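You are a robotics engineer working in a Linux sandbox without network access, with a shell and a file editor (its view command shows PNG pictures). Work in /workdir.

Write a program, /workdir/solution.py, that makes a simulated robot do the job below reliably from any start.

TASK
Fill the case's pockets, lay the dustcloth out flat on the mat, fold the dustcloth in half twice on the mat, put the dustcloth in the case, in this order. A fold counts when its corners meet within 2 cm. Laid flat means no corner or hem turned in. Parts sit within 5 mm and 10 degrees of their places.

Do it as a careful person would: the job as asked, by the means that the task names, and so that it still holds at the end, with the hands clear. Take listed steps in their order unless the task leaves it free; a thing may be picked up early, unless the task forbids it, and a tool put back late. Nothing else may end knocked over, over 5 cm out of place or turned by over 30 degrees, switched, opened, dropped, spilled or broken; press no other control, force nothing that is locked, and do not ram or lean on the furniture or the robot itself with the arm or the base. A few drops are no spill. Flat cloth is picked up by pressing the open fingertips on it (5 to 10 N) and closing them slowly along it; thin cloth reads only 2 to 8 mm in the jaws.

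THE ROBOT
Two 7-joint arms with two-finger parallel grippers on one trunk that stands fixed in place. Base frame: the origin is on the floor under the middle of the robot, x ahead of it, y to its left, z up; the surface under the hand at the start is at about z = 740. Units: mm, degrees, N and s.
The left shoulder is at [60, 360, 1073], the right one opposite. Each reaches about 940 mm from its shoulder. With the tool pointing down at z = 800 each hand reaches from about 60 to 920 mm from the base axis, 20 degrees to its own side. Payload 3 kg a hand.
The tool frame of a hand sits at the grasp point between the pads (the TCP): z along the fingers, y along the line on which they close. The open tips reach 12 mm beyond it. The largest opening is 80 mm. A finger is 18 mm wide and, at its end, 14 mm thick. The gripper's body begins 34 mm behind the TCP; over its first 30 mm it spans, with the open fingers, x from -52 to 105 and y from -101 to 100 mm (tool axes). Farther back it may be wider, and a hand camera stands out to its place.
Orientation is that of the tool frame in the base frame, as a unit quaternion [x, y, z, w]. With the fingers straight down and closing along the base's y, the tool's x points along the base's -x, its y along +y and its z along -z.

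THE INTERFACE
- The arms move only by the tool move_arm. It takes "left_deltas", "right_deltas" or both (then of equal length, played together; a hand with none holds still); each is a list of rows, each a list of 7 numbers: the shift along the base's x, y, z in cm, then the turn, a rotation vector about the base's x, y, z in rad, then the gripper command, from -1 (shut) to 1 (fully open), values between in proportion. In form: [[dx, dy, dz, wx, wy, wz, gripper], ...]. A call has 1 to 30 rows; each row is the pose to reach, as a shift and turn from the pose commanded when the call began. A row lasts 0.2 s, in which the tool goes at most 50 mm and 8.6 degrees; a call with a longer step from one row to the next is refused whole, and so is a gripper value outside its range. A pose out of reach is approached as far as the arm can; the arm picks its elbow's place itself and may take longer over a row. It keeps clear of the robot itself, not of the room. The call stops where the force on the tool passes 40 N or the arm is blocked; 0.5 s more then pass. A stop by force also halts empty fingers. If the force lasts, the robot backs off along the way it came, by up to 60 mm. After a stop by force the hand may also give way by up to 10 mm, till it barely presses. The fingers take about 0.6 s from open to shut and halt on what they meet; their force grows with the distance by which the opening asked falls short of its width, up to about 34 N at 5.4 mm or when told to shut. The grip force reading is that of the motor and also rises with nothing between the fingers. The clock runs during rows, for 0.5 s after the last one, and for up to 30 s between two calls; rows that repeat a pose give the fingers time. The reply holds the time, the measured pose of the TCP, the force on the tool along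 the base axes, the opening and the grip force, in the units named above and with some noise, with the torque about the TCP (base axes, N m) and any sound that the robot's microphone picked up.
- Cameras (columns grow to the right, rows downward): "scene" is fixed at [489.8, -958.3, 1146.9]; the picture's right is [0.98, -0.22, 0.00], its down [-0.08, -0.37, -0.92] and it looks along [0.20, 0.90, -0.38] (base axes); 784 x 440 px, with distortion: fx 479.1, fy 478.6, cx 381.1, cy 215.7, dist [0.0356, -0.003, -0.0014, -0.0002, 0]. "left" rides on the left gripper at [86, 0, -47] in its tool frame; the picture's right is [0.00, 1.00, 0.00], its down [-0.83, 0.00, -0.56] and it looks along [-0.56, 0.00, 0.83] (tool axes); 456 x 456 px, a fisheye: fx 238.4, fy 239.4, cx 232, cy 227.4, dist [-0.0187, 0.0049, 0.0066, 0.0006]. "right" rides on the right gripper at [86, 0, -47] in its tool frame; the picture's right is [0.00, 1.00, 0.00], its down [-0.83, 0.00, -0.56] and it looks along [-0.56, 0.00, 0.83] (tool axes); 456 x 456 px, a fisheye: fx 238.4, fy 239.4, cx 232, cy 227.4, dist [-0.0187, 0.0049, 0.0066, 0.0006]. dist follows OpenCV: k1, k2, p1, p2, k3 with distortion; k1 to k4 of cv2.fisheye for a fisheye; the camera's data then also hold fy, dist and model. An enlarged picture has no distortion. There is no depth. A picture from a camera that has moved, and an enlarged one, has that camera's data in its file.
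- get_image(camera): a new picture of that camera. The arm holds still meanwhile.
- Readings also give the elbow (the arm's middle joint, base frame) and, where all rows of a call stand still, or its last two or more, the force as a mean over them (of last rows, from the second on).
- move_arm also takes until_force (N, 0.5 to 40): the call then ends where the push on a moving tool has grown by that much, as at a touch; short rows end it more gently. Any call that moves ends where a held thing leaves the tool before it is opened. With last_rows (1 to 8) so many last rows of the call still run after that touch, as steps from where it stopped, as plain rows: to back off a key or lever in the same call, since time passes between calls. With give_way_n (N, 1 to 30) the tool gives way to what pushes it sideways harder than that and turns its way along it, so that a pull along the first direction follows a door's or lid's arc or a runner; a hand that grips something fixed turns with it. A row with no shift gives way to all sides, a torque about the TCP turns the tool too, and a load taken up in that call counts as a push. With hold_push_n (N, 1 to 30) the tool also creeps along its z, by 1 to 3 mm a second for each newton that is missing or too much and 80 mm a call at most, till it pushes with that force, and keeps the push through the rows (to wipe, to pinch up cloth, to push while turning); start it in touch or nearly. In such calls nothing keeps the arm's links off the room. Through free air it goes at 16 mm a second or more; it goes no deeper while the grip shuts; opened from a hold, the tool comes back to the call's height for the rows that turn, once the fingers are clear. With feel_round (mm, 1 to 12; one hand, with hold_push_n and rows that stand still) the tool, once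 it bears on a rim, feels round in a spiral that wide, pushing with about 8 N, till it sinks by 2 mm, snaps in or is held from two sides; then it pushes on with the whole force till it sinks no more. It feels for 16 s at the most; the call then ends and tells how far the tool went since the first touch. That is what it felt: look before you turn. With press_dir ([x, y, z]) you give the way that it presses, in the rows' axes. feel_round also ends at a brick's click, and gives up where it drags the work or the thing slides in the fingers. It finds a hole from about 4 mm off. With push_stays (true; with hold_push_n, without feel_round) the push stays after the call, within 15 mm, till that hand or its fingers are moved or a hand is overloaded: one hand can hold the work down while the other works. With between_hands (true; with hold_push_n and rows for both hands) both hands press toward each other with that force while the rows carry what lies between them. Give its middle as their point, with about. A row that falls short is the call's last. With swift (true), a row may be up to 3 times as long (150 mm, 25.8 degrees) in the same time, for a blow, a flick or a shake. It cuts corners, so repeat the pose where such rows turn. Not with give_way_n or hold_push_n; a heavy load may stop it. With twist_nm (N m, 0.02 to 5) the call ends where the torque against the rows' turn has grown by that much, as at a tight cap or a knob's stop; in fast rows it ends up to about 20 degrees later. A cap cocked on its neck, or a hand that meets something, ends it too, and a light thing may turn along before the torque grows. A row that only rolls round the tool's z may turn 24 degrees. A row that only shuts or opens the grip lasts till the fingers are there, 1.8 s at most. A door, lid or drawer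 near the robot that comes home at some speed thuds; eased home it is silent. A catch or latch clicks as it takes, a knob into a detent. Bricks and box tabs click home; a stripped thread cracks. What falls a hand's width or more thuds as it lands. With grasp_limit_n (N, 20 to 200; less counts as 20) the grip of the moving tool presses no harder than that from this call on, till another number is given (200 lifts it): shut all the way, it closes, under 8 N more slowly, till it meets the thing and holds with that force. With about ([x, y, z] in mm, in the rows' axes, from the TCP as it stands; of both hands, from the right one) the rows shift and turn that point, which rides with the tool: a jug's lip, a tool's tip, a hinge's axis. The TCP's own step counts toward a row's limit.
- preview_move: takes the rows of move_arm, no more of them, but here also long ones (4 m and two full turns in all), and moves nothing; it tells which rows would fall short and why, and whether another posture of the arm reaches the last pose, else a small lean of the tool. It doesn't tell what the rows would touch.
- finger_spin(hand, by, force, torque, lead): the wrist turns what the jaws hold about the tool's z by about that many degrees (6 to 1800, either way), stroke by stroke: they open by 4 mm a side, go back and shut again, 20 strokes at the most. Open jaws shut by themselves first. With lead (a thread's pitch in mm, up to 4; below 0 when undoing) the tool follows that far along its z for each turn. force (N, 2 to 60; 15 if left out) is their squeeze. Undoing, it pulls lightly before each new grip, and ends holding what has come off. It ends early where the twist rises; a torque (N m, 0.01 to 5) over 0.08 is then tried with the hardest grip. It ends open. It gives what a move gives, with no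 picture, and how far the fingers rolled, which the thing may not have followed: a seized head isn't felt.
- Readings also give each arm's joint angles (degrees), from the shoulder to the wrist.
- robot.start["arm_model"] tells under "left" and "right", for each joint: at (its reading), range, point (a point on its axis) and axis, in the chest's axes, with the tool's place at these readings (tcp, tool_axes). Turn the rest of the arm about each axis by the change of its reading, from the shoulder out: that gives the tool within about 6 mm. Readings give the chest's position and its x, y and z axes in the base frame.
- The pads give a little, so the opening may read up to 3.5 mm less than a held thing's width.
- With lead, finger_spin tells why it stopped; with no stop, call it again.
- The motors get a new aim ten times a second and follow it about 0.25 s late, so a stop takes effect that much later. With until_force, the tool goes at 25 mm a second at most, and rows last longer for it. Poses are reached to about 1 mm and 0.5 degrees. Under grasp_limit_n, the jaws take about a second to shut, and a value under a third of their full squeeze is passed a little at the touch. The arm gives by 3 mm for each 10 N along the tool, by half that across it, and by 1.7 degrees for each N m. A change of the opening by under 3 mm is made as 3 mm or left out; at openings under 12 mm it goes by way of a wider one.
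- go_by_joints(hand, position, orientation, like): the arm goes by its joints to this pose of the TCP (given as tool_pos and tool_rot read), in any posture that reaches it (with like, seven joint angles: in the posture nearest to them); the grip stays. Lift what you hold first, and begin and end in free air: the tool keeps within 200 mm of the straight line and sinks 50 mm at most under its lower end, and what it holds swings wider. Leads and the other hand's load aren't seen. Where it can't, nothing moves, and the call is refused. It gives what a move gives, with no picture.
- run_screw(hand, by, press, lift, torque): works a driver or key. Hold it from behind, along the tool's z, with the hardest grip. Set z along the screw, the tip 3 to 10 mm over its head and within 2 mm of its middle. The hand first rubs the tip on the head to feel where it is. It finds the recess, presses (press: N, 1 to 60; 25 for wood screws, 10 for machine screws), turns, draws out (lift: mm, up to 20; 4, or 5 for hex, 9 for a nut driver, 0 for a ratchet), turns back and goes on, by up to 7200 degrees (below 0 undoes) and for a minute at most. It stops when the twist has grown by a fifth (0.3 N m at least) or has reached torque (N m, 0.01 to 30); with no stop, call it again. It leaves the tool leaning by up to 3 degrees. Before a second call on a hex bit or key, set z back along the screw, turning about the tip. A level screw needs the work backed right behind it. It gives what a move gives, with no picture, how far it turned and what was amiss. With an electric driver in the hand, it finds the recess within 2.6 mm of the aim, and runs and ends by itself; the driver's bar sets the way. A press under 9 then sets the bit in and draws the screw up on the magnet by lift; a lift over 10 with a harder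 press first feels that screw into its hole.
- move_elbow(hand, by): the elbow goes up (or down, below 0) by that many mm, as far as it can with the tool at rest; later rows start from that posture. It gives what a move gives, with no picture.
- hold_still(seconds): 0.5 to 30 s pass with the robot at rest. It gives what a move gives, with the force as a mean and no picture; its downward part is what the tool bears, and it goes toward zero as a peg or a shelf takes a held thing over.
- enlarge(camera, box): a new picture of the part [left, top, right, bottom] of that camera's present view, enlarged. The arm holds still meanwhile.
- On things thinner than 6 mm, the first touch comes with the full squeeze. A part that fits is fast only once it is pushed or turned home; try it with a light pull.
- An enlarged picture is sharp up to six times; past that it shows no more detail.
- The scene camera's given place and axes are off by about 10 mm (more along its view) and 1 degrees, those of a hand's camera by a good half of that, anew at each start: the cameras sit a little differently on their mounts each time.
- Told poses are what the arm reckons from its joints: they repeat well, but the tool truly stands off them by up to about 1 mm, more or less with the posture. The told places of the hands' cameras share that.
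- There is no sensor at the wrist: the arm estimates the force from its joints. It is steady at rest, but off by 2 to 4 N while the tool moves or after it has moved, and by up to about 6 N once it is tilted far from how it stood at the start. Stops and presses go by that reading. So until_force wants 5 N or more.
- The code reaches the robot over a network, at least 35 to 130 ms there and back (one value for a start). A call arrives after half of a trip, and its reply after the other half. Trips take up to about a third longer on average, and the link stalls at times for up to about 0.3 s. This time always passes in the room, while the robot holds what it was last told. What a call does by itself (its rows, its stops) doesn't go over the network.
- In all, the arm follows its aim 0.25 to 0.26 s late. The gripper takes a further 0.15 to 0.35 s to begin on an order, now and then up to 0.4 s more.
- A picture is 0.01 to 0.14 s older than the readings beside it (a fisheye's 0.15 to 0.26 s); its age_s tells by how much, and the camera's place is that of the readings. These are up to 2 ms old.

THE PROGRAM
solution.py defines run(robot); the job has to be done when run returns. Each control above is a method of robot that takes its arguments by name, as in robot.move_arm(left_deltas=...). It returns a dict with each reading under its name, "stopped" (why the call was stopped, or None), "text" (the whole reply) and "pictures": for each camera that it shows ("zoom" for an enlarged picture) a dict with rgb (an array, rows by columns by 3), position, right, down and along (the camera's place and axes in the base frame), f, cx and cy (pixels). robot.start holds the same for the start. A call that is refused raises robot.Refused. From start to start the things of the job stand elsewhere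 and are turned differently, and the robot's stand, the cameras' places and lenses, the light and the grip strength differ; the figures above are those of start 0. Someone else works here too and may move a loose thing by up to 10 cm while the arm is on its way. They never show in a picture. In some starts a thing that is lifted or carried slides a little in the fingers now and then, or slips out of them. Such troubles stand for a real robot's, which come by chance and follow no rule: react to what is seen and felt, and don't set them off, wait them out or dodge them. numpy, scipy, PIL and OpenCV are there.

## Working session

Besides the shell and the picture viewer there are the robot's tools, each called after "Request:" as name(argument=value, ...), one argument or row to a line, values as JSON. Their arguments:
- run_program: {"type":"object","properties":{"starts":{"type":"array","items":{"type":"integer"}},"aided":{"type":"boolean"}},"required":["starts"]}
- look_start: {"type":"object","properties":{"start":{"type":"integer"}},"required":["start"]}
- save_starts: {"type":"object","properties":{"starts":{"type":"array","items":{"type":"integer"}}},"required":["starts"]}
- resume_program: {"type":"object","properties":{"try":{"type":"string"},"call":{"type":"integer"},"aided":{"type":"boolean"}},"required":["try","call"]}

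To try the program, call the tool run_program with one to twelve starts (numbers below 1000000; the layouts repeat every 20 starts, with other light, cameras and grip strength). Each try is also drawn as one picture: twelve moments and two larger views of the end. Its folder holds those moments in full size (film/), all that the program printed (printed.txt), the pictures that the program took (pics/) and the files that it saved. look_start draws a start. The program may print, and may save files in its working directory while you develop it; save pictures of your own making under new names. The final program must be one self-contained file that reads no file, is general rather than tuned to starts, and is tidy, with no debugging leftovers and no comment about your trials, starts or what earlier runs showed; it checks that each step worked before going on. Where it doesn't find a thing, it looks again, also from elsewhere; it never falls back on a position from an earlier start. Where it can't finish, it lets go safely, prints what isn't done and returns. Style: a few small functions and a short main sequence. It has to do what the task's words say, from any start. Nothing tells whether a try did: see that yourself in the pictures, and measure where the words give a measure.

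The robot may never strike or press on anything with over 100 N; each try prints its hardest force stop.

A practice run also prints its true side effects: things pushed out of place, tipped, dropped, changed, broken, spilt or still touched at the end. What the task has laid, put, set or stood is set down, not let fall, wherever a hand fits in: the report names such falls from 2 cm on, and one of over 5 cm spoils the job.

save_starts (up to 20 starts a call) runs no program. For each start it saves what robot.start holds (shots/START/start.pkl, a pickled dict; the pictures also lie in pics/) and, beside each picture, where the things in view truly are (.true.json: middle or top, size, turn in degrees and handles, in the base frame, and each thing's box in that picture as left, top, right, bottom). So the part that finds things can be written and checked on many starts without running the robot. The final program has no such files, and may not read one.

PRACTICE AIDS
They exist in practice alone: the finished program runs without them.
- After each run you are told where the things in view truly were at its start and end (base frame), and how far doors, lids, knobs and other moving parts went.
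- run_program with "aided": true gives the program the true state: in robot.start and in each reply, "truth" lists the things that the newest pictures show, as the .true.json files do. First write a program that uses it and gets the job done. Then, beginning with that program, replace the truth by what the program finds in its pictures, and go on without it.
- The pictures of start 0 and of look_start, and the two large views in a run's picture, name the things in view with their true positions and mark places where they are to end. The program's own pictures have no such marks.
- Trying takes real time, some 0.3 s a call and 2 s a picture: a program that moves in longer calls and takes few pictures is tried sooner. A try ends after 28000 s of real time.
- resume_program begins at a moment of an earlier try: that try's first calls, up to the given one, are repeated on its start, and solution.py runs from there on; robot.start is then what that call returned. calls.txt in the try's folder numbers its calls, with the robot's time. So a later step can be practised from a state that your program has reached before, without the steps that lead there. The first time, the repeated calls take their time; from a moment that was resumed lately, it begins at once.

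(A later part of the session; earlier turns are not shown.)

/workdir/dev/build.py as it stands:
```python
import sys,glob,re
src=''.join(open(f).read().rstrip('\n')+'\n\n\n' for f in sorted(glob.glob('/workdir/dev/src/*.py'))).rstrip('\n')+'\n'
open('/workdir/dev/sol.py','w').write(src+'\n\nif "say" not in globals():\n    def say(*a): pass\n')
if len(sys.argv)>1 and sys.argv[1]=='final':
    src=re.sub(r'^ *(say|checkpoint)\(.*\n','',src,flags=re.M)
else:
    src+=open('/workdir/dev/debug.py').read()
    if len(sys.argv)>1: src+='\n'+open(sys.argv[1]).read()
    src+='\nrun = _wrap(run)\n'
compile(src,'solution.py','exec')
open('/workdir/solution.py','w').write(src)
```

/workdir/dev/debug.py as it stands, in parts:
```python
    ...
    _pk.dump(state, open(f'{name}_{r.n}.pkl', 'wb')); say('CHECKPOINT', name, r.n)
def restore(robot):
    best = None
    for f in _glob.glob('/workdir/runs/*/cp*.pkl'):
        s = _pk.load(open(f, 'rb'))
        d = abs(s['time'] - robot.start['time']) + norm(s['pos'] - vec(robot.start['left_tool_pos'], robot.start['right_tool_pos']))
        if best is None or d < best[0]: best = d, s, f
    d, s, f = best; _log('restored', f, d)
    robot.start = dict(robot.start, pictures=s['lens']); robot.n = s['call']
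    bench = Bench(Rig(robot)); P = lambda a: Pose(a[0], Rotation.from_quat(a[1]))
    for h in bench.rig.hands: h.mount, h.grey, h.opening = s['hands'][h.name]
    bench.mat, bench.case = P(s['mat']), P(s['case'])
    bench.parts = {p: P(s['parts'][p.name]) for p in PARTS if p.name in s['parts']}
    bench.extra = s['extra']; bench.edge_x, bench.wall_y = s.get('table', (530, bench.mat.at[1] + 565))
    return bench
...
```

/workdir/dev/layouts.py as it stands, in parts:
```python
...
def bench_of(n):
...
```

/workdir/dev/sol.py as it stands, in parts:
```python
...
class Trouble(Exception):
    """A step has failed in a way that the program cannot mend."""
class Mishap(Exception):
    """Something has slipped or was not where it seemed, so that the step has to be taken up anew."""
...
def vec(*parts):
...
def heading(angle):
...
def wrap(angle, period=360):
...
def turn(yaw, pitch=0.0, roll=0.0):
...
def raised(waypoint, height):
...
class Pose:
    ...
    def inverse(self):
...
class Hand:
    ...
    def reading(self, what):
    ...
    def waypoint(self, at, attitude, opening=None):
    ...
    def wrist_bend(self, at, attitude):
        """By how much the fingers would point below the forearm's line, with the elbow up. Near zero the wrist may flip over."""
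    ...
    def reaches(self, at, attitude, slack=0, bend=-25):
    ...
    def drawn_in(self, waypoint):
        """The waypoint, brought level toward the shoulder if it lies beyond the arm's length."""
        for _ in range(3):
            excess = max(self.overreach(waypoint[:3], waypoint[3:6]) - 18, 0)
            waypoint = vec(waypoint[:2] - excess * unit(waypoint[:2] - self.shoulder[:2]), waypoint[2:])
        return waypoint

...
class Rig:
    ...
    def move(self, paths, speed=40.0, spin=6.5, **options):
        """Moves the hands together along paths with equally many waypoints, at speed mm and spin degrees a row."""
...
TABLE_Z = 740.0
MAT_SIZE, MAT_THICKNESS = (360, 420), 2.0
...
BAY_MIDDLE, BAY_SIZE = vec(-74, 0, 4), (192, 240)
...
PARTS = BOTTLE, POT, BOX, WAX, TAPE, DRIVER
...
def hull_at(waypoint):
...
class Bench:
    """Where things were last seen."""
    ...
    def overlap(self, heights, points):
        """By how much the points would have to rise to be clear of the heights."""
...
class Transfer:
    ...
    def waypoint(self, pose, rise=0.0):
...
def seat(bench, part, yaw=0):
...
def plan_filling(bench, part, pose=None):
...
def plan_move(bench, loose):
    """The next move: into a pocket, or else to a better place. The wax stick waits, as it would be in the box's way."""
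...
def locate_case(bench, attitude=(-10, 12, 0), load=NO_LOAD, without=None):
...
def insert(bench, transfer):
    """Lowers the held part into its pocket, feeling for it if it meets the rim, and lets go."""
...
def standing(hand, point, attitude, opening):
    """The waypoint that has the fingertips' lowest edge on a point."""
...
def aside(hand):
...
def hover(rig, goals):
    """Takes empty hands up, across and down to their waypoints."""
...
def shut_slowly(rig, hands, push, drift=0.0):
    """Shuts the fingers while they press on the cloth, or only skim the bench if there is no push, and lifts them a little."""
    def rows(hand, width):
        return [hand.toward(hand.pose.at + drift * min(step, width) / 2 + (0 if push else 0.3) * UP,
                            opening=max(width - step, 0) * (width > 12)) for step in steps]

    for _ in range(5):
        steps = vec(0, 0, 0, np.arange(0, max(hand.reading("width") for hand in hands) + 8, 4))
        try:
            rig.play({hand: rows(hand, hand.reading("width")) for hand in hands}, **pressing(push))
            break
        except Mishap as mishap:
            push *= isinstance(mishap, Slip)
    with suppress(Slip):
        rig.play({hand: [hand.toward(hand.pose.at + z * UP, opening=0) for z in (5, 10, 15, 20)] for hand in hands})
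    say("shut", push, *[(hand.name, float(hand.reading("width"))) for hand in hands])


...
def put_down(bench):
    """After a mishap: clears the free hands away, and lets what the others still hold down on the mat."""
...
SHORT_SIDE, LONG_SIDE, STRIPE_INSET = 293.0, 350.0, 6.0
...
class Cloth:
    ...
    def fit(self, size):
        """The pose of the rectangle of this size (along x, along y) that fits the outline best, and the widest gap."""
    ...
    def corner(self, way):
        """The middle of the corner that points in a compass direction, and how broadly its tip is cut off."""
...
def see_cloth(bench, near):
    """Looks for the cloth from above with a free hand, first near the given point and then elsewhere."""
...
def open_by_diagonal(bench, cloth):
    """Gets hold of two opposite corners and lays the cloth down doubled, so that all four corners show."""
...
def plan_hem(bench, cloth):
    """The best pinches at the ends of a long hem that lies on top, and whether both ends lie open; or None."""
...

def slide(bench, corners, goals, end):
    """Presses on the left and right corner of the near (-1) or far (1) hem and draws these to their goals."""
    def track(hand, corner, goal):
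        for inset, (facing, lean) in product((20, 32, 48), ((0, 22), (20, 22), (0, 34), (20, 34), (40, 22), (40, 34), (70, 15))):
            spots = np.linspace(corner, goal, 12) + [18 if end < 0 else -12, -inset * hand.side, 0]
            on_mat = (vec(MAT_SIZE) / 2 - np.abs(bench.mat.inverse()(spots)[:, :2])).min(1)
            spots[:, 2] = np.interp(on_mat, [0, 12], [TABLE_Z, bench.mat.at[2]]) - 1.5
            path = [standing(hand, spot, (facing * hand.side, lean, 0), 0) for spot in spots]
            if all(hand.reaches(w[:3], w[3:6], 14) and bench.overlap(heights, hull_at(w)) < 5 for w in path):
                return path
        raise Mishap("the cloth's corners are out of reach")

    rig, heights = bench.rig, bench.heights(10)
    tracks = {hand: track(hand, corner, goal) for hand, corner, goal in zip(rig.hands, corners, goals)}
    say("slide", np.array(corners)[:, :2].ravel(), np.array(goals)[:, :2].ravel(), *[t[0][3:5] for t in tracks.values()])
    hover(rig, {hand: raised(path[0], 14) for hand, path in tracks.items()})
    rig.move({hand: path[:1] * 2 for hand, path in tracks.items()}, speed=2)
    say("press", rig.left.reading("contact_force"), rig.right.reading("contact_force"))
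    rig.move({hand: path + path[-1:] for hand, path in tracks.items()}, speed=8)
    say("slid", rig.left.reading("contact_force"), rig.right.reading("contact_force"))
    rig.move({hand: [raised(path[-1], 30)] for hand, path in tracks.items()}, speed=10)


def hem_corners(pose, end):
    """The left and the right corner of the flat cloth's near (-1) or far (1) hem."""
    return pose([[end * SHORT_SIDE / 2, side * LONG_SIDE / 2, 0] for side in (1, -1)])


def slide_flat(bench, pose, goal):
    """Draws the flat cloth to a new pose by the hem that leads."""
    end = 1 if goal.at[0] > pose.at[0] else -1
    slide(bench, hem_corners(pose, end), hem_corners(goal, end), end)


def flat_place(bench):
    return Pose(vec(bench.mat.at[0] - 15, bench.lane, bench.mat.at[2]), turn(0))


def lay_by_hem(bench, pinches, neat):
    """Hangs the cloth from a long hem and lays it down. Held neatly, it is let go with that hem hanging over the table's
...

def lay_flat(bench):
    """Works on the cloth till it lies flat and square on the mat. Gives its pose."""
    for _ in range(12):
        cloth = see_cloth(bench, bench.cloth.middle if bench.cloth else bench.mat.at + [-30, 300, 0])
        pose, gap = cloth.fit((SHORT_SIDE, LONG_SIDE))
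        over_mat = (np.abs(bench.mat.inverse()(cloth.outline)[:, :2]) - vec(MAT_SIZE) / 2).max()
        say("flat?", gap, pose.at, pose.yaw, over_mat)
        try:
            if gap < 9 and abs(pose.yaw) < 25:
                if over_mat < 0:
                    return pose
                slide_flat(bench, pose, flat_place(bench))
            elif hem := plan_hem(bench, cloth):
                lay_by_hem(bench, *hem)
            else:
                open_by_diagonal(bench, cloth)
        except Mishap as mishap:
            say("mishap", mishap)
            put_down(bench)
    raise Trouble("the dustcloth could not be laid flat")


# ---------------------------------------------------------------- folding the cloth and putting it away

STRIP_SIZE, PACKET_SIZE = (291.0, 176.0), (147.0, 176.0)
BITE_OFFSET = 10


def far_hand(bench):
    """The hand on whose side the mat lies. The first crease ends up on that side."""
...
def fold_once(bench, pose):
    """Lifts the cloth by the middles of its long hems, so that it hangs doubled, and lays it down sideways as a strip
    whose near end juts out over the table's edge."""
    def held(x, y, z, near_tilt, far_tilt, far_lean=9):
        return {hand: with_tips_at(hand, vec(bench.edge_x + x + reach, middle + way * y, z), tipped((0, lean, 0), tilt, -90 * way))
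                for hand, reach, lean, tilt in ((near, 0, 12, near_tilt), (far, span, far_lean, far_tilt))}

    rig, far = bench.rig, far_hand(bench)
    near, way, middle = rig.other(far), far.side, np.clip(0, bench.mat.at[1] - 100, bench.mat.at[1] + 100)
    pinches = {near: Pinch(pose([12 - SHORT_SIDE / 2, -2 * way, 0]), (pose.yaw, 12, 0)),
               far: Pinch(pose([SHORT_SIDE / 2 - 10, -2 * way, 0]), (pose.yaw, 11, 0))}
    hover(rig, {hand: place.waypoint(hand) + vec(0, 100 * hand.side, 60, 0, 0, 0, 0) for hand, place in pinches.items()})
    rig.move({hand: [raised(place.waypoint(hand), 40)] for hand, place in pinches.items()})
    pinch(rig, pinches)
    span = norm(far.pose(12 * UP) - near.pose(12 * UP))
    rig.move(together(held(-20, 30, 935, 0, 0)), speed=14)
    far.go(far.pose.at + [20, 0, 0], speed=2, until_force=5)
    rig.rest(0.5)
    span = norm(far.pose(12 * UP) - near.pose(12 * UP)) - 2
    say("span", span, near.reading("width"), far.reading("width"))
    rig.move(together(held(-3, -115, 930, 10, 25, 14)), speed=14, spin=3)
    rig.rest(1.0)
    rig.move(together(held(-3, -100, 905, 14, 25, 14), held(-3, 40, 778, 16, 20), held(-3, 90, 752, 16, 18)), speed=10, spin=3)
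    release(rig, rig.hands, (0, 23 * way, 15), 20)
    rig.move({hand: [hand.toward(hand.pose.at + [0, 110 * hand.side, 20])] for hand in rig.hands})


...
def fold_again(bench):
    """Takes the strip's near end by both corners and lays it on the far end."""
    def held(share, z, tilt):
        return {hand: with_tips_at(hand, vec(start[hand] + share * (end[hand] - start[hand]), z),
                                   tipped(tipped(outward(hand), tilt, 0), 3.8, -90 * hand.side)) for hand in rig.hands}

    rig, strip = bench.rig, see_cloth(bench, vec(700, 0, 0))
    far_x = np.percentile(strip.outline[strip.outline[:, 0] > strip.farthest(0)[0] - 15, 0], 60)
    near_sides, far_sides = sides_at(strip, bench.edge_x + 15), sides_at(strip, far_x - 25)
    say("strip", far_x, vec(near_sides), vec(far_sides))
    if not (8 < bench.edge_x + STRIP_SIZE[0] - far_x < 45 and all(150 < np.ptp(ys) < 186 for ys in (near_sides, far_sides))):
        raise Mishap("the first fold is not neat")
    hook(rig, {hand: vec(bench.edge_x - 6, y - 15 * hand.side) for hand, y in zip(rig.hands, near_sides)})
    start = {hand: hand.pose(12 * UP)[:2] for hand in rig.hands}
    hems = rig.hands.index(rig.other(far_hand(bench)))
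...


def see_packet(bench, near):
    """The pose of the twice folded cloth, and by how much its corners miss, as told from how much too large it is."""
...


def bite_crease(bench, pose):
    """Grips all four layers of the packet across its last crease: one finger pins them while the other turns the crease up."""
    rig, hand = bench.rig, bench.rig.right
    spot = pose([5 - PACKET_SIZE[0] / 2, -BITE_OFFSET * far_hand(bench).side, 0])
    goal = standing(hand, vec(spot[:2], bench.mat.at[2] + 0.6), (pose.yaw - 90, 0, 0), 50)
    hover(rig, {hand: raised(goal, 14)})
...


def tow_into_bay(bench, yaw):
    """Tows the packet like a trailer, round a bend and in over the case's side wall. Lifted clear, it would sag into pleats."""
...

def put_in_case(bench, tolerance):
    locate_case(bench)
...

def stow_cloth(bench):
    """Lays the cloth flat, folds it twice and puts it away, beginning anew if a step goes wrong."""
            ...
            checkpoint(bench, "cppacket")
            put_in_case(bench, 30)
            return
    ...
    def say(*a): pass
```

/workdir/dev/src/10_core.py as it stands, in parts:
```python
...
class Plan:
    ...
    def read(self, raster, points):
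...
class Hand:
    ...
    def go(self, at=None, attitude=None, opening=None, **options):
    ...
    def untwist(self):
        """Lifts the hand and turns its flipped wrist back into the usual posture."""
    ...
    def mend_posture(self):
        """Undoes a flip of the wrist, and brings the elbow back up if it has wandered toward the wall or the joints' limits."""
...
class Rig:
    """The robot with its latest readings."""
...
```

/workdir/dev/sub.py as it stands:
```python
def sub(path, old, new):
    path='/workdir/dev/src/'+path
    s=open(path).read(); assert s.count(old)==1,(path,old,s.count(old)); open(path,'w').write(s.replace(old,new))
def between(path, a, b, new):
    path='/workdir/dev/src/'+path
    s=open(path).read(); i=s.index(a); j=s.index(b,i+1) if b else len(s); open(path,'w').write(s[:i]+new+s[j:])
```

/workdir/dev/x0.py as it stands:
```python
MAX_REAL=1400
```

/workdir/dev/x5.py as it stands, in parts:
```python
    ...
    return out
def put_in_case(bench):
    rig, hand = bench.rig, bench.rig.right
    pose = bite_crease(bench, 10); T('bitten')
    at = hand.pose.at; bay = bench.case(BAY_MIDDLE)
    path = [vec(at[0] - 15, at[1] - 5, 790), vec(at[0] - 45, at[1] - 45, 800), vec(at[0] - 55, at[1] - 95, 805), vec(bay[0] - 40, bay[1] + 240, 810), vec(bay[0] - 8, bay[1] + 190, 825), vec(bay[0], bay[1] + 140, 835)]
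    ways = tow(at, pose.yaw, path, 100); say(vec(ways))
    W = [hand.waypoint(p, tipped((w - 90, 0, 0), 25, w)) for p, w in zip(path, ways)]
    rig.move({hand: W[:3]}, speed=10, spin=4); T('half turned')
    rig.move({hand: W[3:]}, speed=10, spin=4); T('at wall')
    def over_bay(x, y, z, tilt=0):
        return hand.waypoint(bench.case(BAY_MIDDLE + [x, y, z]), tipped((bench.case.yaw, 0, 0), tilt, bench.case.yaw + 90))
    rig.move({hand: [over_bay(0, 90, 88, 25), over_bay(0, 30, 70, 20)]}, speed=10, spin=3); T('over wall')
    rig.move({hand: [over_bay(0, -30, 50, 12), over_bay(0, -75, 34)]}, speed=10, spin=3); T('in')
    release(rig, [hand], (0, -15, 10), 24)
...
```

View /tmp/a.png

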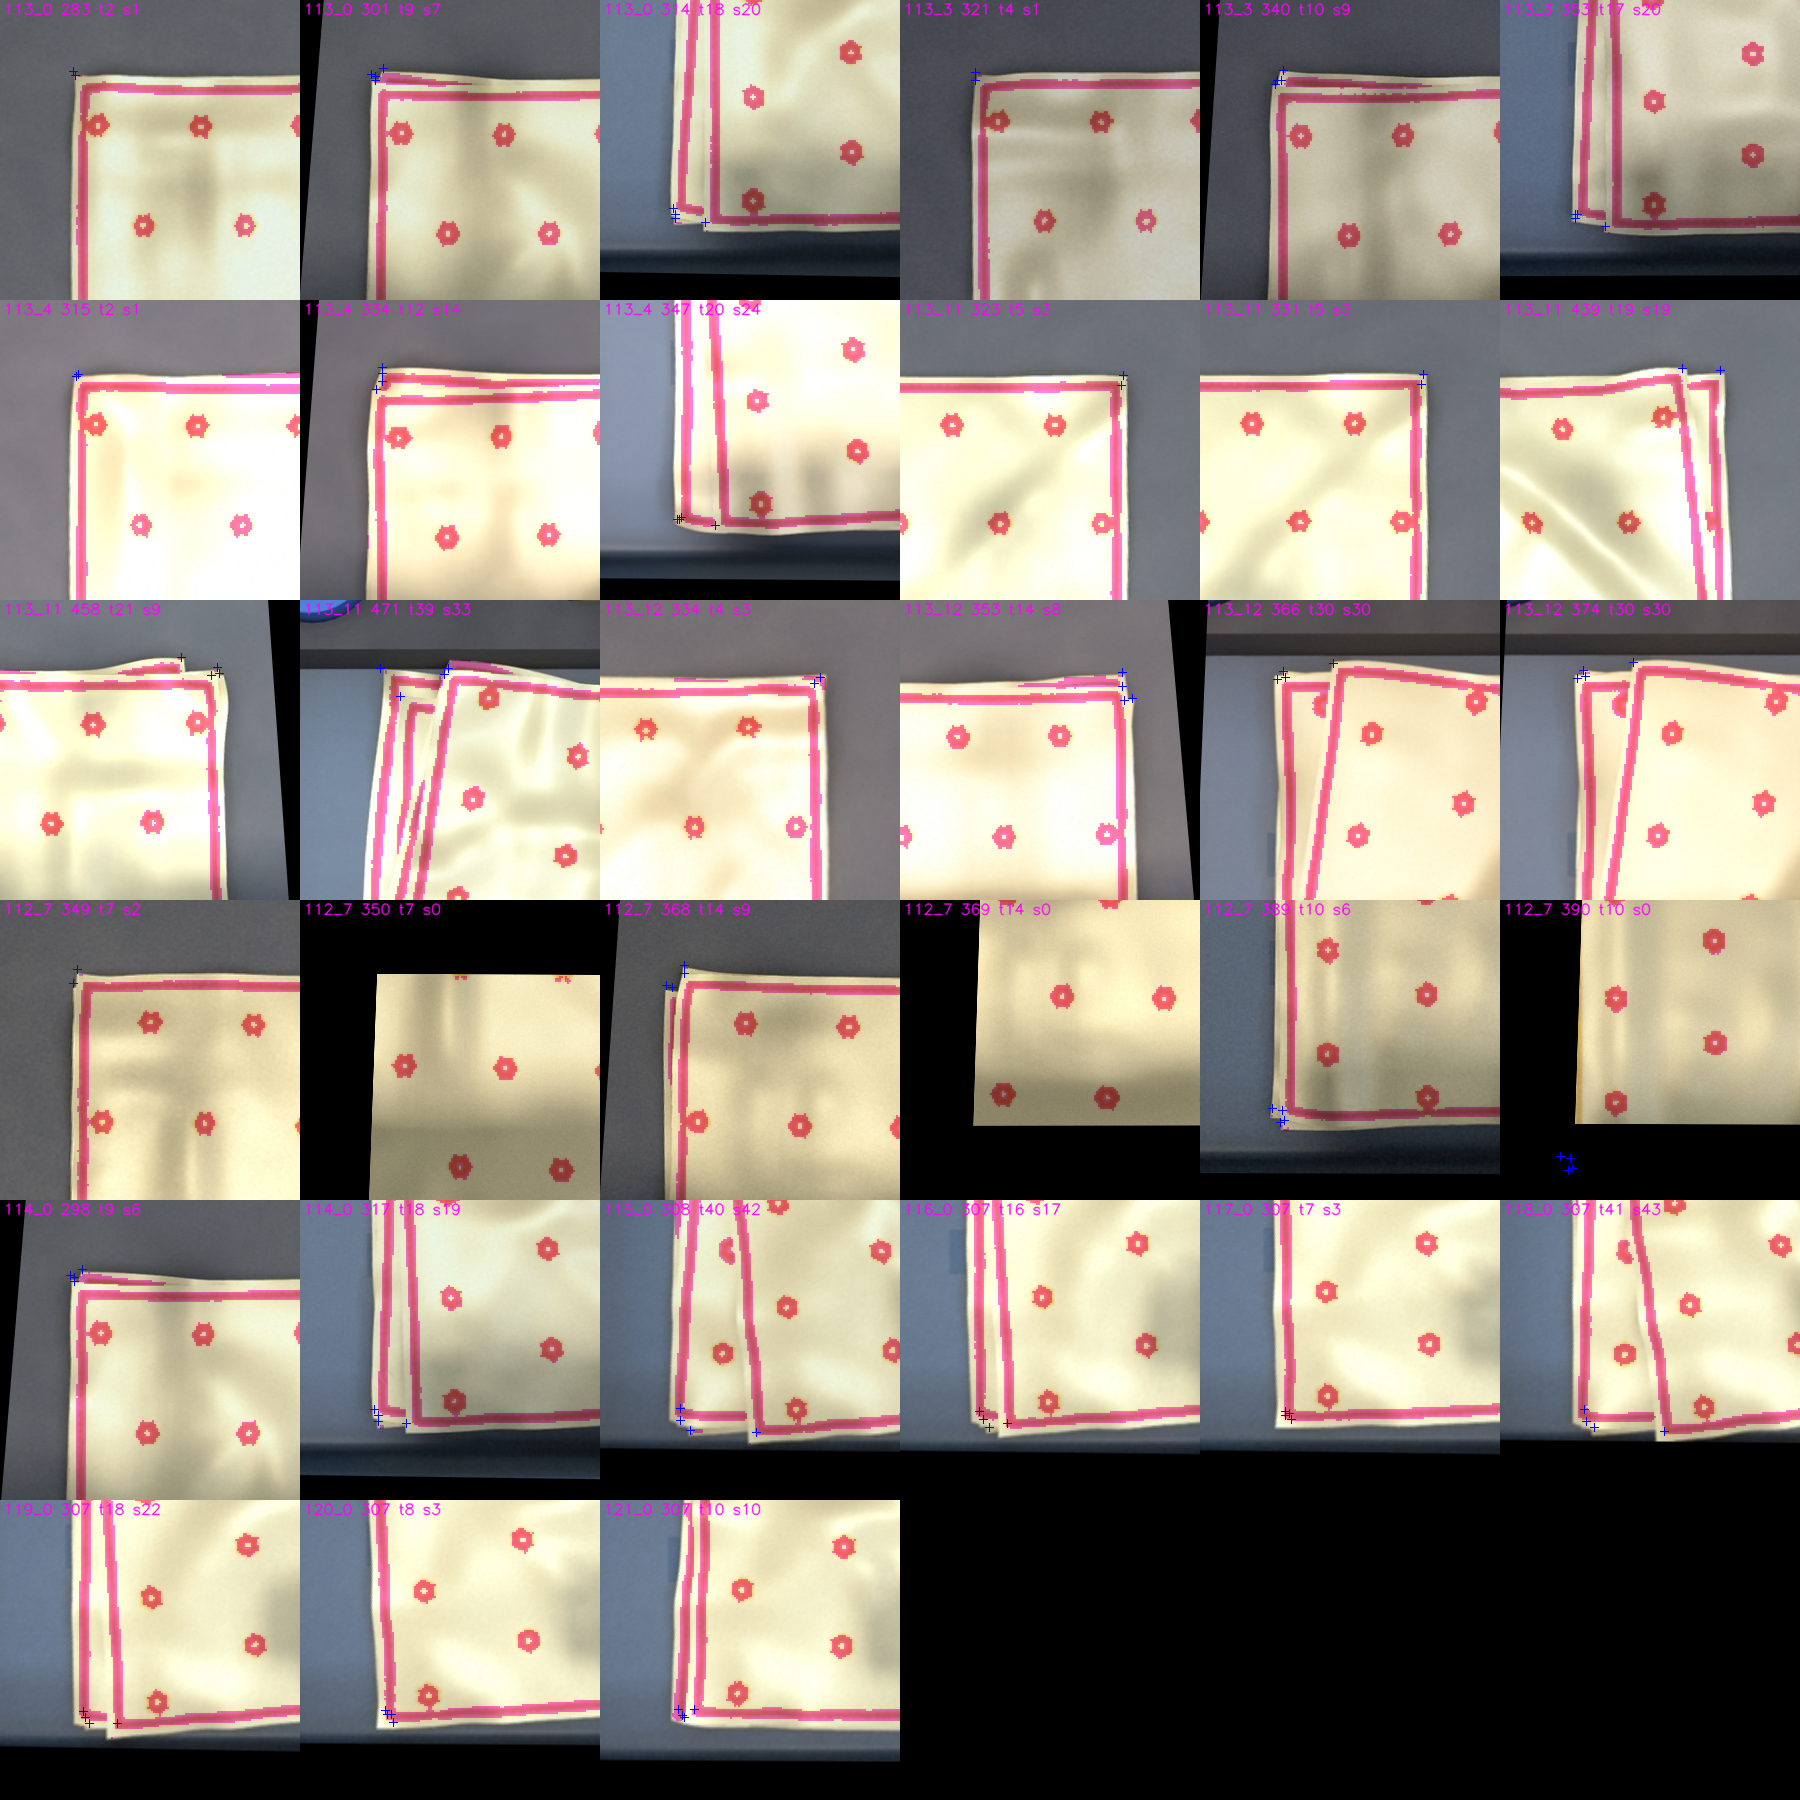

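```bash
cd /workdir && python3 - <<'EOF'
import sys; sys.path.insert(0,'/workdir/dev')
from sub import *
between('60_flat.py','def slide(bench','def hem_corners','''def plan_stroke(bench, hand, spots, rise):
    """The path on which the shut fingertips go through the spots, that much over the mat or the table; or None."""
    heights, on_mat = bench.heights(10), (vec(MAT_SIZE) / 2 - np.abs(bench.mat.inverse()(spots)[:, :2])).min(1)
    spots = np.c_[spots[:, :2], np.interp(on_mat, [0, 12], [TABLE_Z, bench.mat.at[2]]) + rise]
    for facing, lean in (0, 22), (0, 10), (20, 22), (0, 34), (20, 34), (40, 22), (40, 34), (70, 15):
        path = [standing(hand, spot, (facing * hand.side, lean, 0), 0) for spot in spots]
        if all(hand.reaches(w[:3], w[3:6], 14, bend=-4) and bench.overlap(heights, hull_at(w)) < 5 for w in path):
            return path
    return None


def stroke(rig, paths):
    if not all(paths.values()):
        raise Mishap("the cloth's corners are out of reach")
    say("stroke", *[vec(path[0][:2], path[-1][:2], path[0][3:5]).round() for path in paths.values()])
    hover(rig, {hand: raised(path[0], 14) for hand, path in paths.items()})
    rig.move({hand: path[:1] * 2 for hand, path in paths.items()}, speed=2)
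    say("press", rig.left.reading("contact_force"), rig.right.reading("contact_force"))
    rig.move({hand: path + path[-1:] for hand, path in paths.items()}, speed=8)
    rig.move({hand: [raised(path[-1], 30)] for hand, path in paths.items()}, speed=10)


def slide(bench, corners, goals, end):
    """Presses on the left and right corner of the near (-1) or far (1) hem and draws these to their goals."""
    def track(hand, corner, goal):
        offsets = [(18 if end < 0 else -8, -inset * hand.side, 0) for inset in (20 if end < 0 else 11, 32, 48)]
        return next(filter(None, (plan_stroke(bench, hand, np.linspace(corner, goal, 12) + offset, -1.5) for offset in offsets)), None)

    stroke(bench.rig, {hand: track(hand, corner, goal) for hand, corner, goal in zip(bench.rig.hands, corners, goals)})


def dog_ears(cloth, pose):
    """The corners of the spread cloth that are turned in: for each its direction, and the middle and length of its crease."""
    corners = [(way, *cloth.corner(way)) for way in pose.yaw + vec(45, 135, -135, -45)]
    say("corners", vec([corner[2] for corner in corners]))
    return [corner for corner in corners if corner[2] > 12]


def brush_out(bench, way, middle, length):
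    """Skims outward over a turned-in corner and presses it down."""
    hand = bench.rig.left if way > 0 else bench.rig.right
    spots = middle + np.linspace(-length / 2 - 28, length / 4, 12)[:, None] * heading(way)
    stroke(bench.rig, {hand: plan_stroke(bench, hand, spots, vec([2.3] * 11, -1))})


''')
between('60_flat.py','def lay_flat(bench',None,'''def lay_flat(bench):
    """Works on the cloth till it lies flat and square on the mat. Gives its pose."""
    brushed = False
    for _ in range(16):
        cloth = see_cloth(bench, bench.cloth.middle if bench.cloth else bench.mat.at + [-30, 300, 0])
        pose, gap = cloth.fit((SHORT_SIDE, LONG_SIDE))
        spread, ears = gap < 20 and abs(pose.yaw) < 25, dog_ears(cloth, pose)
        over_mat = (np.abs(bench.mat.inverse()(cloth.outline)[:, :2]) - vec(MAT_SIZE) / 2).max()
        say("flat?", gap, pose.at, pose.yaw, over_mat)
        brushed = spread and bool(ears) and not brushed
        try:
            if brushed:
                for ear in ears:
                    brush_out(bench, *ear)
            elif spread and gap < 10 and not ears:
                if over_mat < 2:
                    return pose
                slide_flat(bench, pose, flat_place(bench))
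            elif hem := plan_hem(bench, cloth):
                lay_by_hem(bench, *hem)
            else:
                open_by_diagonal(bench, cloth)
        except Mishap as mishap:
            say("mishap", mishap)
            put_down(bench)
    raise Trouble("the dustcloth could not be laid flat")
''')
sub('70_fold.py','        slide_flat(bench, pose, goal)\n','        slide_flat(bench, pose, Pose(goal.at + 0.1 * (goal.at - pose.at), goal.rot))\n')
sub('70_fold.py','((near, 0, 12, near_tilt)','((near, 0, 20, near_tilt)')
sub('70_fold.py','-2 * way, 0]), (pose.yaw, 12, 0))','-2 * way, 0]), (pose.yaw, 20, 0))')
sub('70_fold.py','''    if not (8 < bench.edge_x + STRIP_SIZE[0] - far_x < 45 and all(150 < np.ptp(ys) < 186 for ys in (near_sides, far_sides))):
        raise''','''    placed = 0 < bench.edge_x + STRIP_SIZE[0] - far_x < 45 and all(150 < np.ptp(ys) < 186 for ys in (near_sides, far_sides))
    if not placed or strip.stagger(-45 * far_hand(bench).side) > 15:
        raise''')
between('70_fold.py','def see_packet','def bite_crease','''def see_packet(bench, near, way):
    """The pose of the twice folded cloth, whose open end points about that way, once it is seen that its corners meet."""
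    cloth = see_cloth(bench, near)
    pose, gap = cloth.fit(PACKET_SIZE)
    excess = np.ptp(pose.inverse()(cloth.outline), axis=0)[:2] - PACKET_SIZE
    stagger = cloth.stagger(way + wrap(pose.yaw - way, 180) - 45 * far_hand(bench).side)
    say("packet", gap, pose.at, pose.yaw, excess, stagger)
    if gap > 12 or excess.max() > 15 or stagger > 19:
        raise Mishap("the corners of the folded cloth do not meet")
    return pose


''')
sub('70_fold.py','''    spot = pose([5 - PACKET_SIZE[0] / 2, -BITE''','''    spot = pose([-1 - PACKET_SIZE[0] / 2, -BITE''')
sub('70_fold.py','(pose.yaw - 90, 0, 0), 50)','(pose.yaw - 90, 0, 0), 42)')
between('70_fold.py','def put_in_case','def stow_cloth','''def put_in_case(bench):
    locate_case(bench)
    pose = see_packet(bench, vec(730, 0, 0), 0)
    bite_crease(bench, pose)
    tow_into_bay(bench, pose.yaw)
    see_packet(bench, bench.case(BAY_MIDDLE), bench.case.yaw + 90)
    beyond = np.abs(bench.case.inverse()(bench.cloth.outline) - BAY_MIDDLE)[:, :2] - vec(BAY_SIZE) / 2
    say("in bay", beyond.max(0))
    if beyond.max() > 10:
        raise Mishap("the cloth does not lie wholly in the case")


''')
sub('70_fold.py','put_in_case(bench, 30)','put_in_case(bench)')
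sub('70_fold.py','''    for _ in range(3):
        pose = lay_flat''','''    for _ in range(5):
        pose = lay_flat''')
EOF
python3 dev/build.py dev/x0.py; python3 - <<'EOF'
import sys; sys.path.insert(0,'/workdir/dev')
from layouts import *
import sol
sol.stroke=lambda rig,paths: print('   ',[p and vec(p[0][:2],p[-1][:2],p[0][3:5]).round().tolist() for p in paths.values()])
for n in (0,11):
    b=bench_of(n); b.parts={p:seat(b,p) for p in PARTS}
    fp=flat_place(b); goal=Pose(vec(b.edge_x-7+SHORT_SIDE/2-5,b.mat.at[1]+10*far_hand(b).side,0),turn(0))
    for dy in (-25,0,25):
        print(n,dy)
        slide(b,hem_corners(Pose(fp.at+[-146,dy,0],turn(0)),1),hem_corners(fp,1),1)
        slide_flat(b,Pose(fp.at+[-6,dy,0],turn(0)),goal)
        slide_flat(b,Pose(goal.at+[0,dy,0],turn(0)),fp)
    for w,c in zip((45,135,-135,-45),fp([[146,175,0],[-146,175,0],[-146,-175,0],[146,-175,0]])): brush_out(b,w,c-10*heading(w),20)
for n in range(20):
    b=bench_of(n); out=[]
    for p in PARTS:
        t=plan_filling(b,p)
        out.append(t and (round(t.hand.wrist_bend(*np.split(t.waypoint(b.parts[p])[:6],2))),round(t.hand.wrist_bend(*np.split(t.waypoint(t.target)[:6],2)))))
    print(n,out)
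EOF
```

```text
0 -25
    [[726.0, 109.0, 872.0, 134.0, 0.0, 22.0], [723.0, -198.0, 869.0, -173.0, -40.0, 34.0]]
    [[602.0, 100.0, 543.0, 95.0, 0.0, 10.0], [602.0, -210.0, 543.0, -215.0, 0.0, 10.0]]
    [[807.0, 79.0, 872.0, 134.0, 0.0, 22.0], [804.0, -212.0, 869.0, -157.0, -40.0, 34.0]]
0 0
    [[726.0, 134.0, 872.0, 134.0, 0.0, 22.0], [725.0, -196.0, 871.0, -196.0, -40.0, 22.0]]
    [[602.0, 125.0, 543.0, 95.0, 0.0, 10.0], [602.0, -185.0, 543.0, -215.0, -0.0, 10.0]]
    [[807.0, 104.0, 872.0, 134.0, 0.0, 22.0], [804.0, -203.0, 869.0, -173.0, -40.0, 34.0]]
0 25
    [[726.0, 159.0, 872.0, 134.0, 0.0, 22.0], [725.0, -171.0, 871.0, -196.0, -40.0, 22.0]]
    [[602.0, 150.0, 543.0, 95.0, 0.0, 10.0], [602.0, -160.0, 543.0, -215.0, 0.0, 10.0]]
    [[807.0, 129.0, 872.0, 134.0, 0.0, 22.0], [806.0, -201.0, 871.0, -196.0, -40.0, 22.0]]
    [[846.0, 111.0, 876.0, 141.0, 0.0, 22.0]]
    [[625.0, 111.0, 594.0, 141.0, 0.0, 10.0]]
    [[625.0, -171.0, 594.0, -201.0, -0.0, 10.0]]
    [[845.0, -174.0, 875.0, -204.0, -40.0, 22.0]]
11 -25
    [[726.0, 209.0, 872.0, 234.0, 0.0, 22.0], None]
    [[602.0, 200.0, 543.0, 215.0, 0.0, 10.0], [602.0, -110.0, 543.0, -95.0, 0.0, 10.0]]
    [[807.0, 199.0, 872.0, 234.0, 0.0, 22.0], None]
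11 0
    [[726.0, 234.0, 872.0, 234.0, 0.0, 22.0], None]
    [[602.0, 225.0, 543.0, 215.0, 0.0, 10.0], [602.0, -85.0, 543.0, -95.0, 0.0, 10.0]]
    [[807.0, 224.0, 872.0, 234.0, 0.0, 22.0], [804.0, -67.0, 869.0, -57.0, -0.0, 34.0]]
11 25
    [[726.0, 259.0, 872.0, 234.0, 0.0, 22.0], [723.0, -48.0, 869.0, -73.0, 0.0, 34.0]]
    [[602.0, 250.0, 543.0, 215.0, 0.0, 10.0], [602.0, -60.0, 543.0, -95.0, 0.0, 10.0]]
    [[807.0, 249.0, 872.0, 234.0, 0.0, 22.0], [804.0, -58.0, 869.0, -73.0, 0.0, 34.0]]
    [[846.0, 211.0, 876.0, 241.0, 0.0, 22.0]]
    [[625.0, 211.0, 594.0, 241.0, 0.0, 10.0]]
    [[625.0, -71.0, 594.0, -101.0, -0.0, 10.0]]
    [None]
0 [(10, 35), (23, 34), (38, 50), (11, 21), (49, 52), (29, -24)]
1 [(20, 35), (21, 34), (36, 20), (10, 21), (39, 20), (-4, 38)]
2 [(25, 35), (1, 34), (34, 50), (10, 21), (19, 20), None]
3 [(20, 35), (30, 34), (39, 54), (8, 21), (16, 20), None]
4 [(29, 35), (11, 34), (1, 20), (40, 21), (21, 20), None]
5 [(30, 35), (23, 34), (38, 50), (15, 21), (29, 35), (44, -24)]
6 [(36, 35), (-3, 34), (4, 5), (36, 21), (19, 20), (37, -24)]
7 [(27, 35), (11, 34), (17, 20), (11, 21), (21, 3), None]
8 [(35, 35), (10, 18), (38, 54), (20, 21), (7, 20), None]
9 [(37, 35), (21, 18), None, (18, 21), (3, 20), None]
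10 [(10, 35), (27, 34), (32, 50), (13, 21), (23, 20), None]
11 [(13, 6), (41, 35), (19, 53), None, (41, 20), None]
12 [(24, 37), (21, 18), (56, 52), (21, 22), None, (72, 40)]
13 [(35, 35), (23, 34), None, (27, 21), (14, 20), (33, -24)]
14 [(29, 35), (44, 53), (15, 20), (14, 21), (6, 20), (44, -24)]
15 [(26, 18), (18, 34), (37, 20), (26, 21), (10, 20), (34, -24)]
16 [(54, 35), (13, 34), (38, 50), (12, 21), (-3, 20), None]
17 [(26, 35), (27, 34), None, (1, 21), (46, 35), None]
18 [(29, 35), (25, 34), None, (25, 6), (9, 20), None]
19 [(17, 35), (7, 34), (23, 50), (35, 21), (31, 35), (72, 38)]
```

```bash
cd /workdir && python3 - <<'EOF'
import sys; sys.path.insert(0,'/workdir/dev')
from sub import *
sub('60_flat.py','in (0, 22), (0, 10), (20, 22), (0, 34), (20, 34), (40, 22), (40, 34), (70, 15):','in product((0, 20, -15, 40, 70), (22, 10, 28, 35)):')
sub('60_flat.py','(20 if end < 0 else 11, 32, 48)','(20 if end < 0 else 11, 24, 36, 48, 62)')
sub('60_flat.py','bench.mat.at[0] - 15, bench.lane','bench.mat.at[0] - 18, bench.lane')
EOF
python3 dev/build.py dev/x0.py; time python3 - <<'EOF'
import sys; sys.path.insert(0,'/workdir/dev')
from layouts import *
import sol
sol.stroke=lambda rig,paths: print('   ',[p and vec(p[0][:2],p[-1][:2],p[0][3:5]).round().tolist() for p in paths.values()])
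for n in (0,11):
    b=bench_of(n); b.parts={p:seat(b,p) for p in PARTS}
    fp=flat_place(b); goal=Pose(vec(b.edge_x-7+SHORT_SIDE/2-5,b.mat.at[1]+10*far_hand(b).side,0),turn(0))
    for dy in (-25,0,25):
        print(n,dy)
        slide(b,hem_corners(Pose(fp.at+[-146,dy,0],turn(0)),1),hem_corners(fp,1),1)
        slide_flat(b,Pose(goal.at+[0,dy,0],turn(0)),fp)
    for w,c in zip((45,135,-135,-45),fp([[146,175,0],[-146,175,0],[-146,-175,0],[146,-175,0]])): brush_out(b,w,c-10*heading(w),20)
for n in range(20):
    b=bench_of(n); out=[]; loose=list(PARTS)
    for _ in range(14):
        if not loose: break
        t=plan_move(b,loose)
        if not t: out.append('STUCK'); break
        out.append((t.part.name[:4]+('' if t.fills else '*'+t.hand.name[0]),round(t.hand.wrist_bend(*np.split(t.waypoint(b.parts[t.part])[:6],2))),round(t.hand.wrist_bend(*np.split(t.waypoint(t.target)[:6],2)))))
        b.parts[t.part]=t.target
        if t.fills: loose.remove(t.part)
        else: b.shifts.append(t.part)
    print(n,[o for o in out if o=='STUCK' or '*' in o[0] or min(o[1:])<0],len(loose))
EOF
```

```text
0 -25
    [[723.0, 109.0, 869.0, 134.0, 0.0, 22.0], [722.0, -208.0, 868.0, -183.0, -40.0, 22.0]]
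    [[807.0, 79.0, 869.0, 134.0, 0.0, 22.0], [805.0, -213.0, 867.0, -158.0, -40.0, 28.0]]
0 0
    [[723.0, 134.0, 869.0, 134.0, 0.0, 22.0], [722.0, -196.0, 868.0, -196.0, -40.0, 22.0]]
    [[807.0, 104.0, 869.0, 134.0, 0.0, 22.0], [805.0, -212.0, 867.0, -182.0, -40.0, 28.0]]
0 25
    [[723.0, 159.0, 869.0, 134.0, 0.0, 22.0], [722.0, -171.0, 868.0, -196.0, -40.0, 22.0]]
    [[807.0, 129.0, 869.0, 134.0, 0.0, 22.0], [806.0, -201.0, 868.0, -196.0, -40.0, 22.0]]
    [[843.0, 111.0, 873.0, 141.0, 0.0, 22.0]]
    [[622.0, 111.0, 591.0, 141.0, 0.0, 10.0]]
    [[622.0, -171.0, 591.0, -201.0, -0.0, 10.0]]
    [[842.0, -174.0, 872.0, -204.0, -40.0, 22.0]]
11 -25
    [[723.0, 209.0, 869.0, 234.0, 0.0, 22.0], None]
    [[807.0, 199.0, 869.0, 234.0, 0.0, 22.0], None]
11 0
    [[723.0, 234.0, 869.0, 234.0, 0.0, 22.0], [720.0, -81.0, 866.0, -81.0, -20.0, 35.0]]
    [[807.0, 224.0, 869.0, 234.0, 0.0, 22.0], [803.0, -91.0, 866.0, -81.0, -20.0, 35.0]]
11 25
    [[723.0, 259.0, 869.0, 234.0, 0.0, 22.0], [720.0, -56.0, 866.0, -81.0, -20.0, 35.0]]
    [[807.0, 249.0, 869.0, 234.0, 0.0, 22.0], [803.0, -66.0, 866.0, -81.0, -20.0, 35.0]]
    [[843.0, 211.0, 873.0, 241.0, 0.0, 22.0]]
    [[622.0, 211.0, 591.0, 241.0, 0.0, 10.0]]
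    [[622.0, -71.0, 591.0, -101.0, 0.0, 10.0]]
    [None]
0 [] 0
1 [('shor', -4, 38)] 0
2 [] 0
3 [('shor*r', 39, 55), ('shor', -22, 38)] 0
4 [] 0
5 [] 0
6 [('grea', -3, 39)] 0
7 [] 0
8 [] 0
9 [('wax *r', 18, 2), ('shor*r', 53, 31), ('shor', -22, 38)] 0
10 [('shor*r', 56, 9), ('shor', -22, 38)] 0
11 [('wax *l', 21, 5), ('shor*r', 66, 19), ('shor', -7, 40)] 0
12 [('tape*l', 23, 0)] 0
13 [('bit *l', -10, 69)] 0
14 [] 0
15 [] 0
16 [('tape', -3, 24)] 0
17 [('wax *r', 1, 25), ('shor*r', 57, 9), ('shor', -22, 38)] 0
18 [('wax *r', 21, 2), ('shor*r', 59, 9), ('shor', -22, 38)] 0
19 [] 0
real	0m36.864s
user	0m36.880s
sys	0m0.164s
```

```bash
cd /workdir && python3 - <<'EOF'
import sys; sys.path.insert(0,'/workdir/dev')
from sub import *
sub('60_flat.py','''    stroke(bench.rig, {hand: track(hand, corner, goal) for hand, corner, goal in zip(bench.rig.hands, corners, goals)})
''','''    for share in 1, 0.9, 0.75, 0.5:
        paths = {hand: track(hand, at, at + share * (goal - at)) for hand, at, goal in zip(bench.rig.hands, corners, goals)}
        if all(paths.values()):
            break
    stroke(bench.rig, paths)
''')
sub('60_flat.py','''and draws these to their goals."""''','''and draws these as far toward their goals as
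    reach allows."""''')
sub('60_flat.py','hull_at(w)) < 5 for w in path):','hull_at(w)) < 5 for w in path[::-1]):')
s=open('dev/debug.py').read()
s=s.replace("def restore(robot):","def restore(robot, pattern='*/cp*'):").replace("_glob.glob('/workdir/runs/*/cp*.pkl')","_glob.glob(f'/workdir/runs/{pattern}.pkl')")
open('dev/debug.py','w').write(s)
EOF
cat > dev/x7.py <<'EOF'
MAX_REAL=200
def run(robot):
    bench=Bench(Rig(robot)); rig=bench.rig
    for hand in rig.hands[::-1]:
        s=hand.side
        for at,att in (((650,250*s,900),(0,0,0)),((560,240*s,860),(20*s,22,0)),((520,260*s,850),(20*s,35,0)),((520,260*s,850),(0,40,0)),((520,300*s,850),(-15*s,40,0)),((560,300*s,850),(-20*s,15,0))):
            try: hand.go(vec(at),att)
            except Mishap as m: say('mishap',m)
            say(hand.name,hand.here,hand.reading('joint angles'))
        if abs(hand.reading('joint angles')[4])<=125: say('forced'); hand.untwist()
        hand.mend_posture(); say(hand.here,hand.reading('joint angles'), rig.readings['text'][:300])
        hover(rig,{hand:aside(hand)}); say(hand.here,hand.reading('joint angles'))
EOF
python3 dev/build.py dev/x7.py
```

```text
(no output)
```

Request:
run_program(
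  starts=[2],
  aided=true,
)

```text
start 2: the program ran to its end; ended at 49 s after 22 calls; force stops 0; side effects: pressed on wally- with the arm or base; picture: runs/122_start2/film.png
truly, at the start (base frame, mm): grease pot middle [569.0, -9.0, 763.0], turned -73.0 degrees; thread lock bottle middle [814.0, -138.0, 782.0], turned 134.0 degrees; tape roll middle [686.0, 84.0, 754.0], turned 114.0 degrees; wax stick middle [644.0, -12.0, 773.0], turned -165.0 degrees; bit box middle [802.0, 19.0, 756.0], turned 44.0 degrees; short screwdriver middle [641.0, -147.0, 756.0], turned -140.0 degrees; dustcloth middle [740.0, 330.0, 760.0], its own corners [[664.0, 384.0, 742.0], [701.0, 263.0, 742.0], [727.0, 242.0, 749.0], [851.0, 407.0, 741.0]], 25% lying open; mat top [745.0, -50.0, 742.0], turned -90.0 degrees; case top [676.0, -410.0, 744.0], turned -90.0 degrees; blue kit case middle [750.0, -410.0, 763.0], turned -90.0 degrees
truly, at the end (base frame, mm): grease pot middle [569.0, -9.0, 763.0], turned -73.0 degrees; thread lock bottle middle [814.0, -138.0, 782.0], turned 134.0 degrees; tape roll middle [686.0, 84.0, 754.0], turned 114.0 degrees; wax stick middle [644.0, -12.0, 773.0], turned -165.0 degrees; bit box middle [802.0, 19.0, 756.0], turned 44.0 degrees; short screwdriver middle [641.0, -147.0, 756.0], turned -140.0 degrees; dustcloth middle [740.0, 330.0, 760.0], its own corners [[664.0, 384.0, 742.0], [701.0, 263.0, 742.0], [727.0, 242.0, 749.0], [851.0, 407.0, 741.0]], 25% lying open; mat top [745.0, -50.0, 742.0], turned -90.0 degrees; case top [676.0, -410.0, 744.0], turned -90.0 degrees; blue kit case middle [750.0, -410.0, 763.0], turned -90.0 degrees
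```

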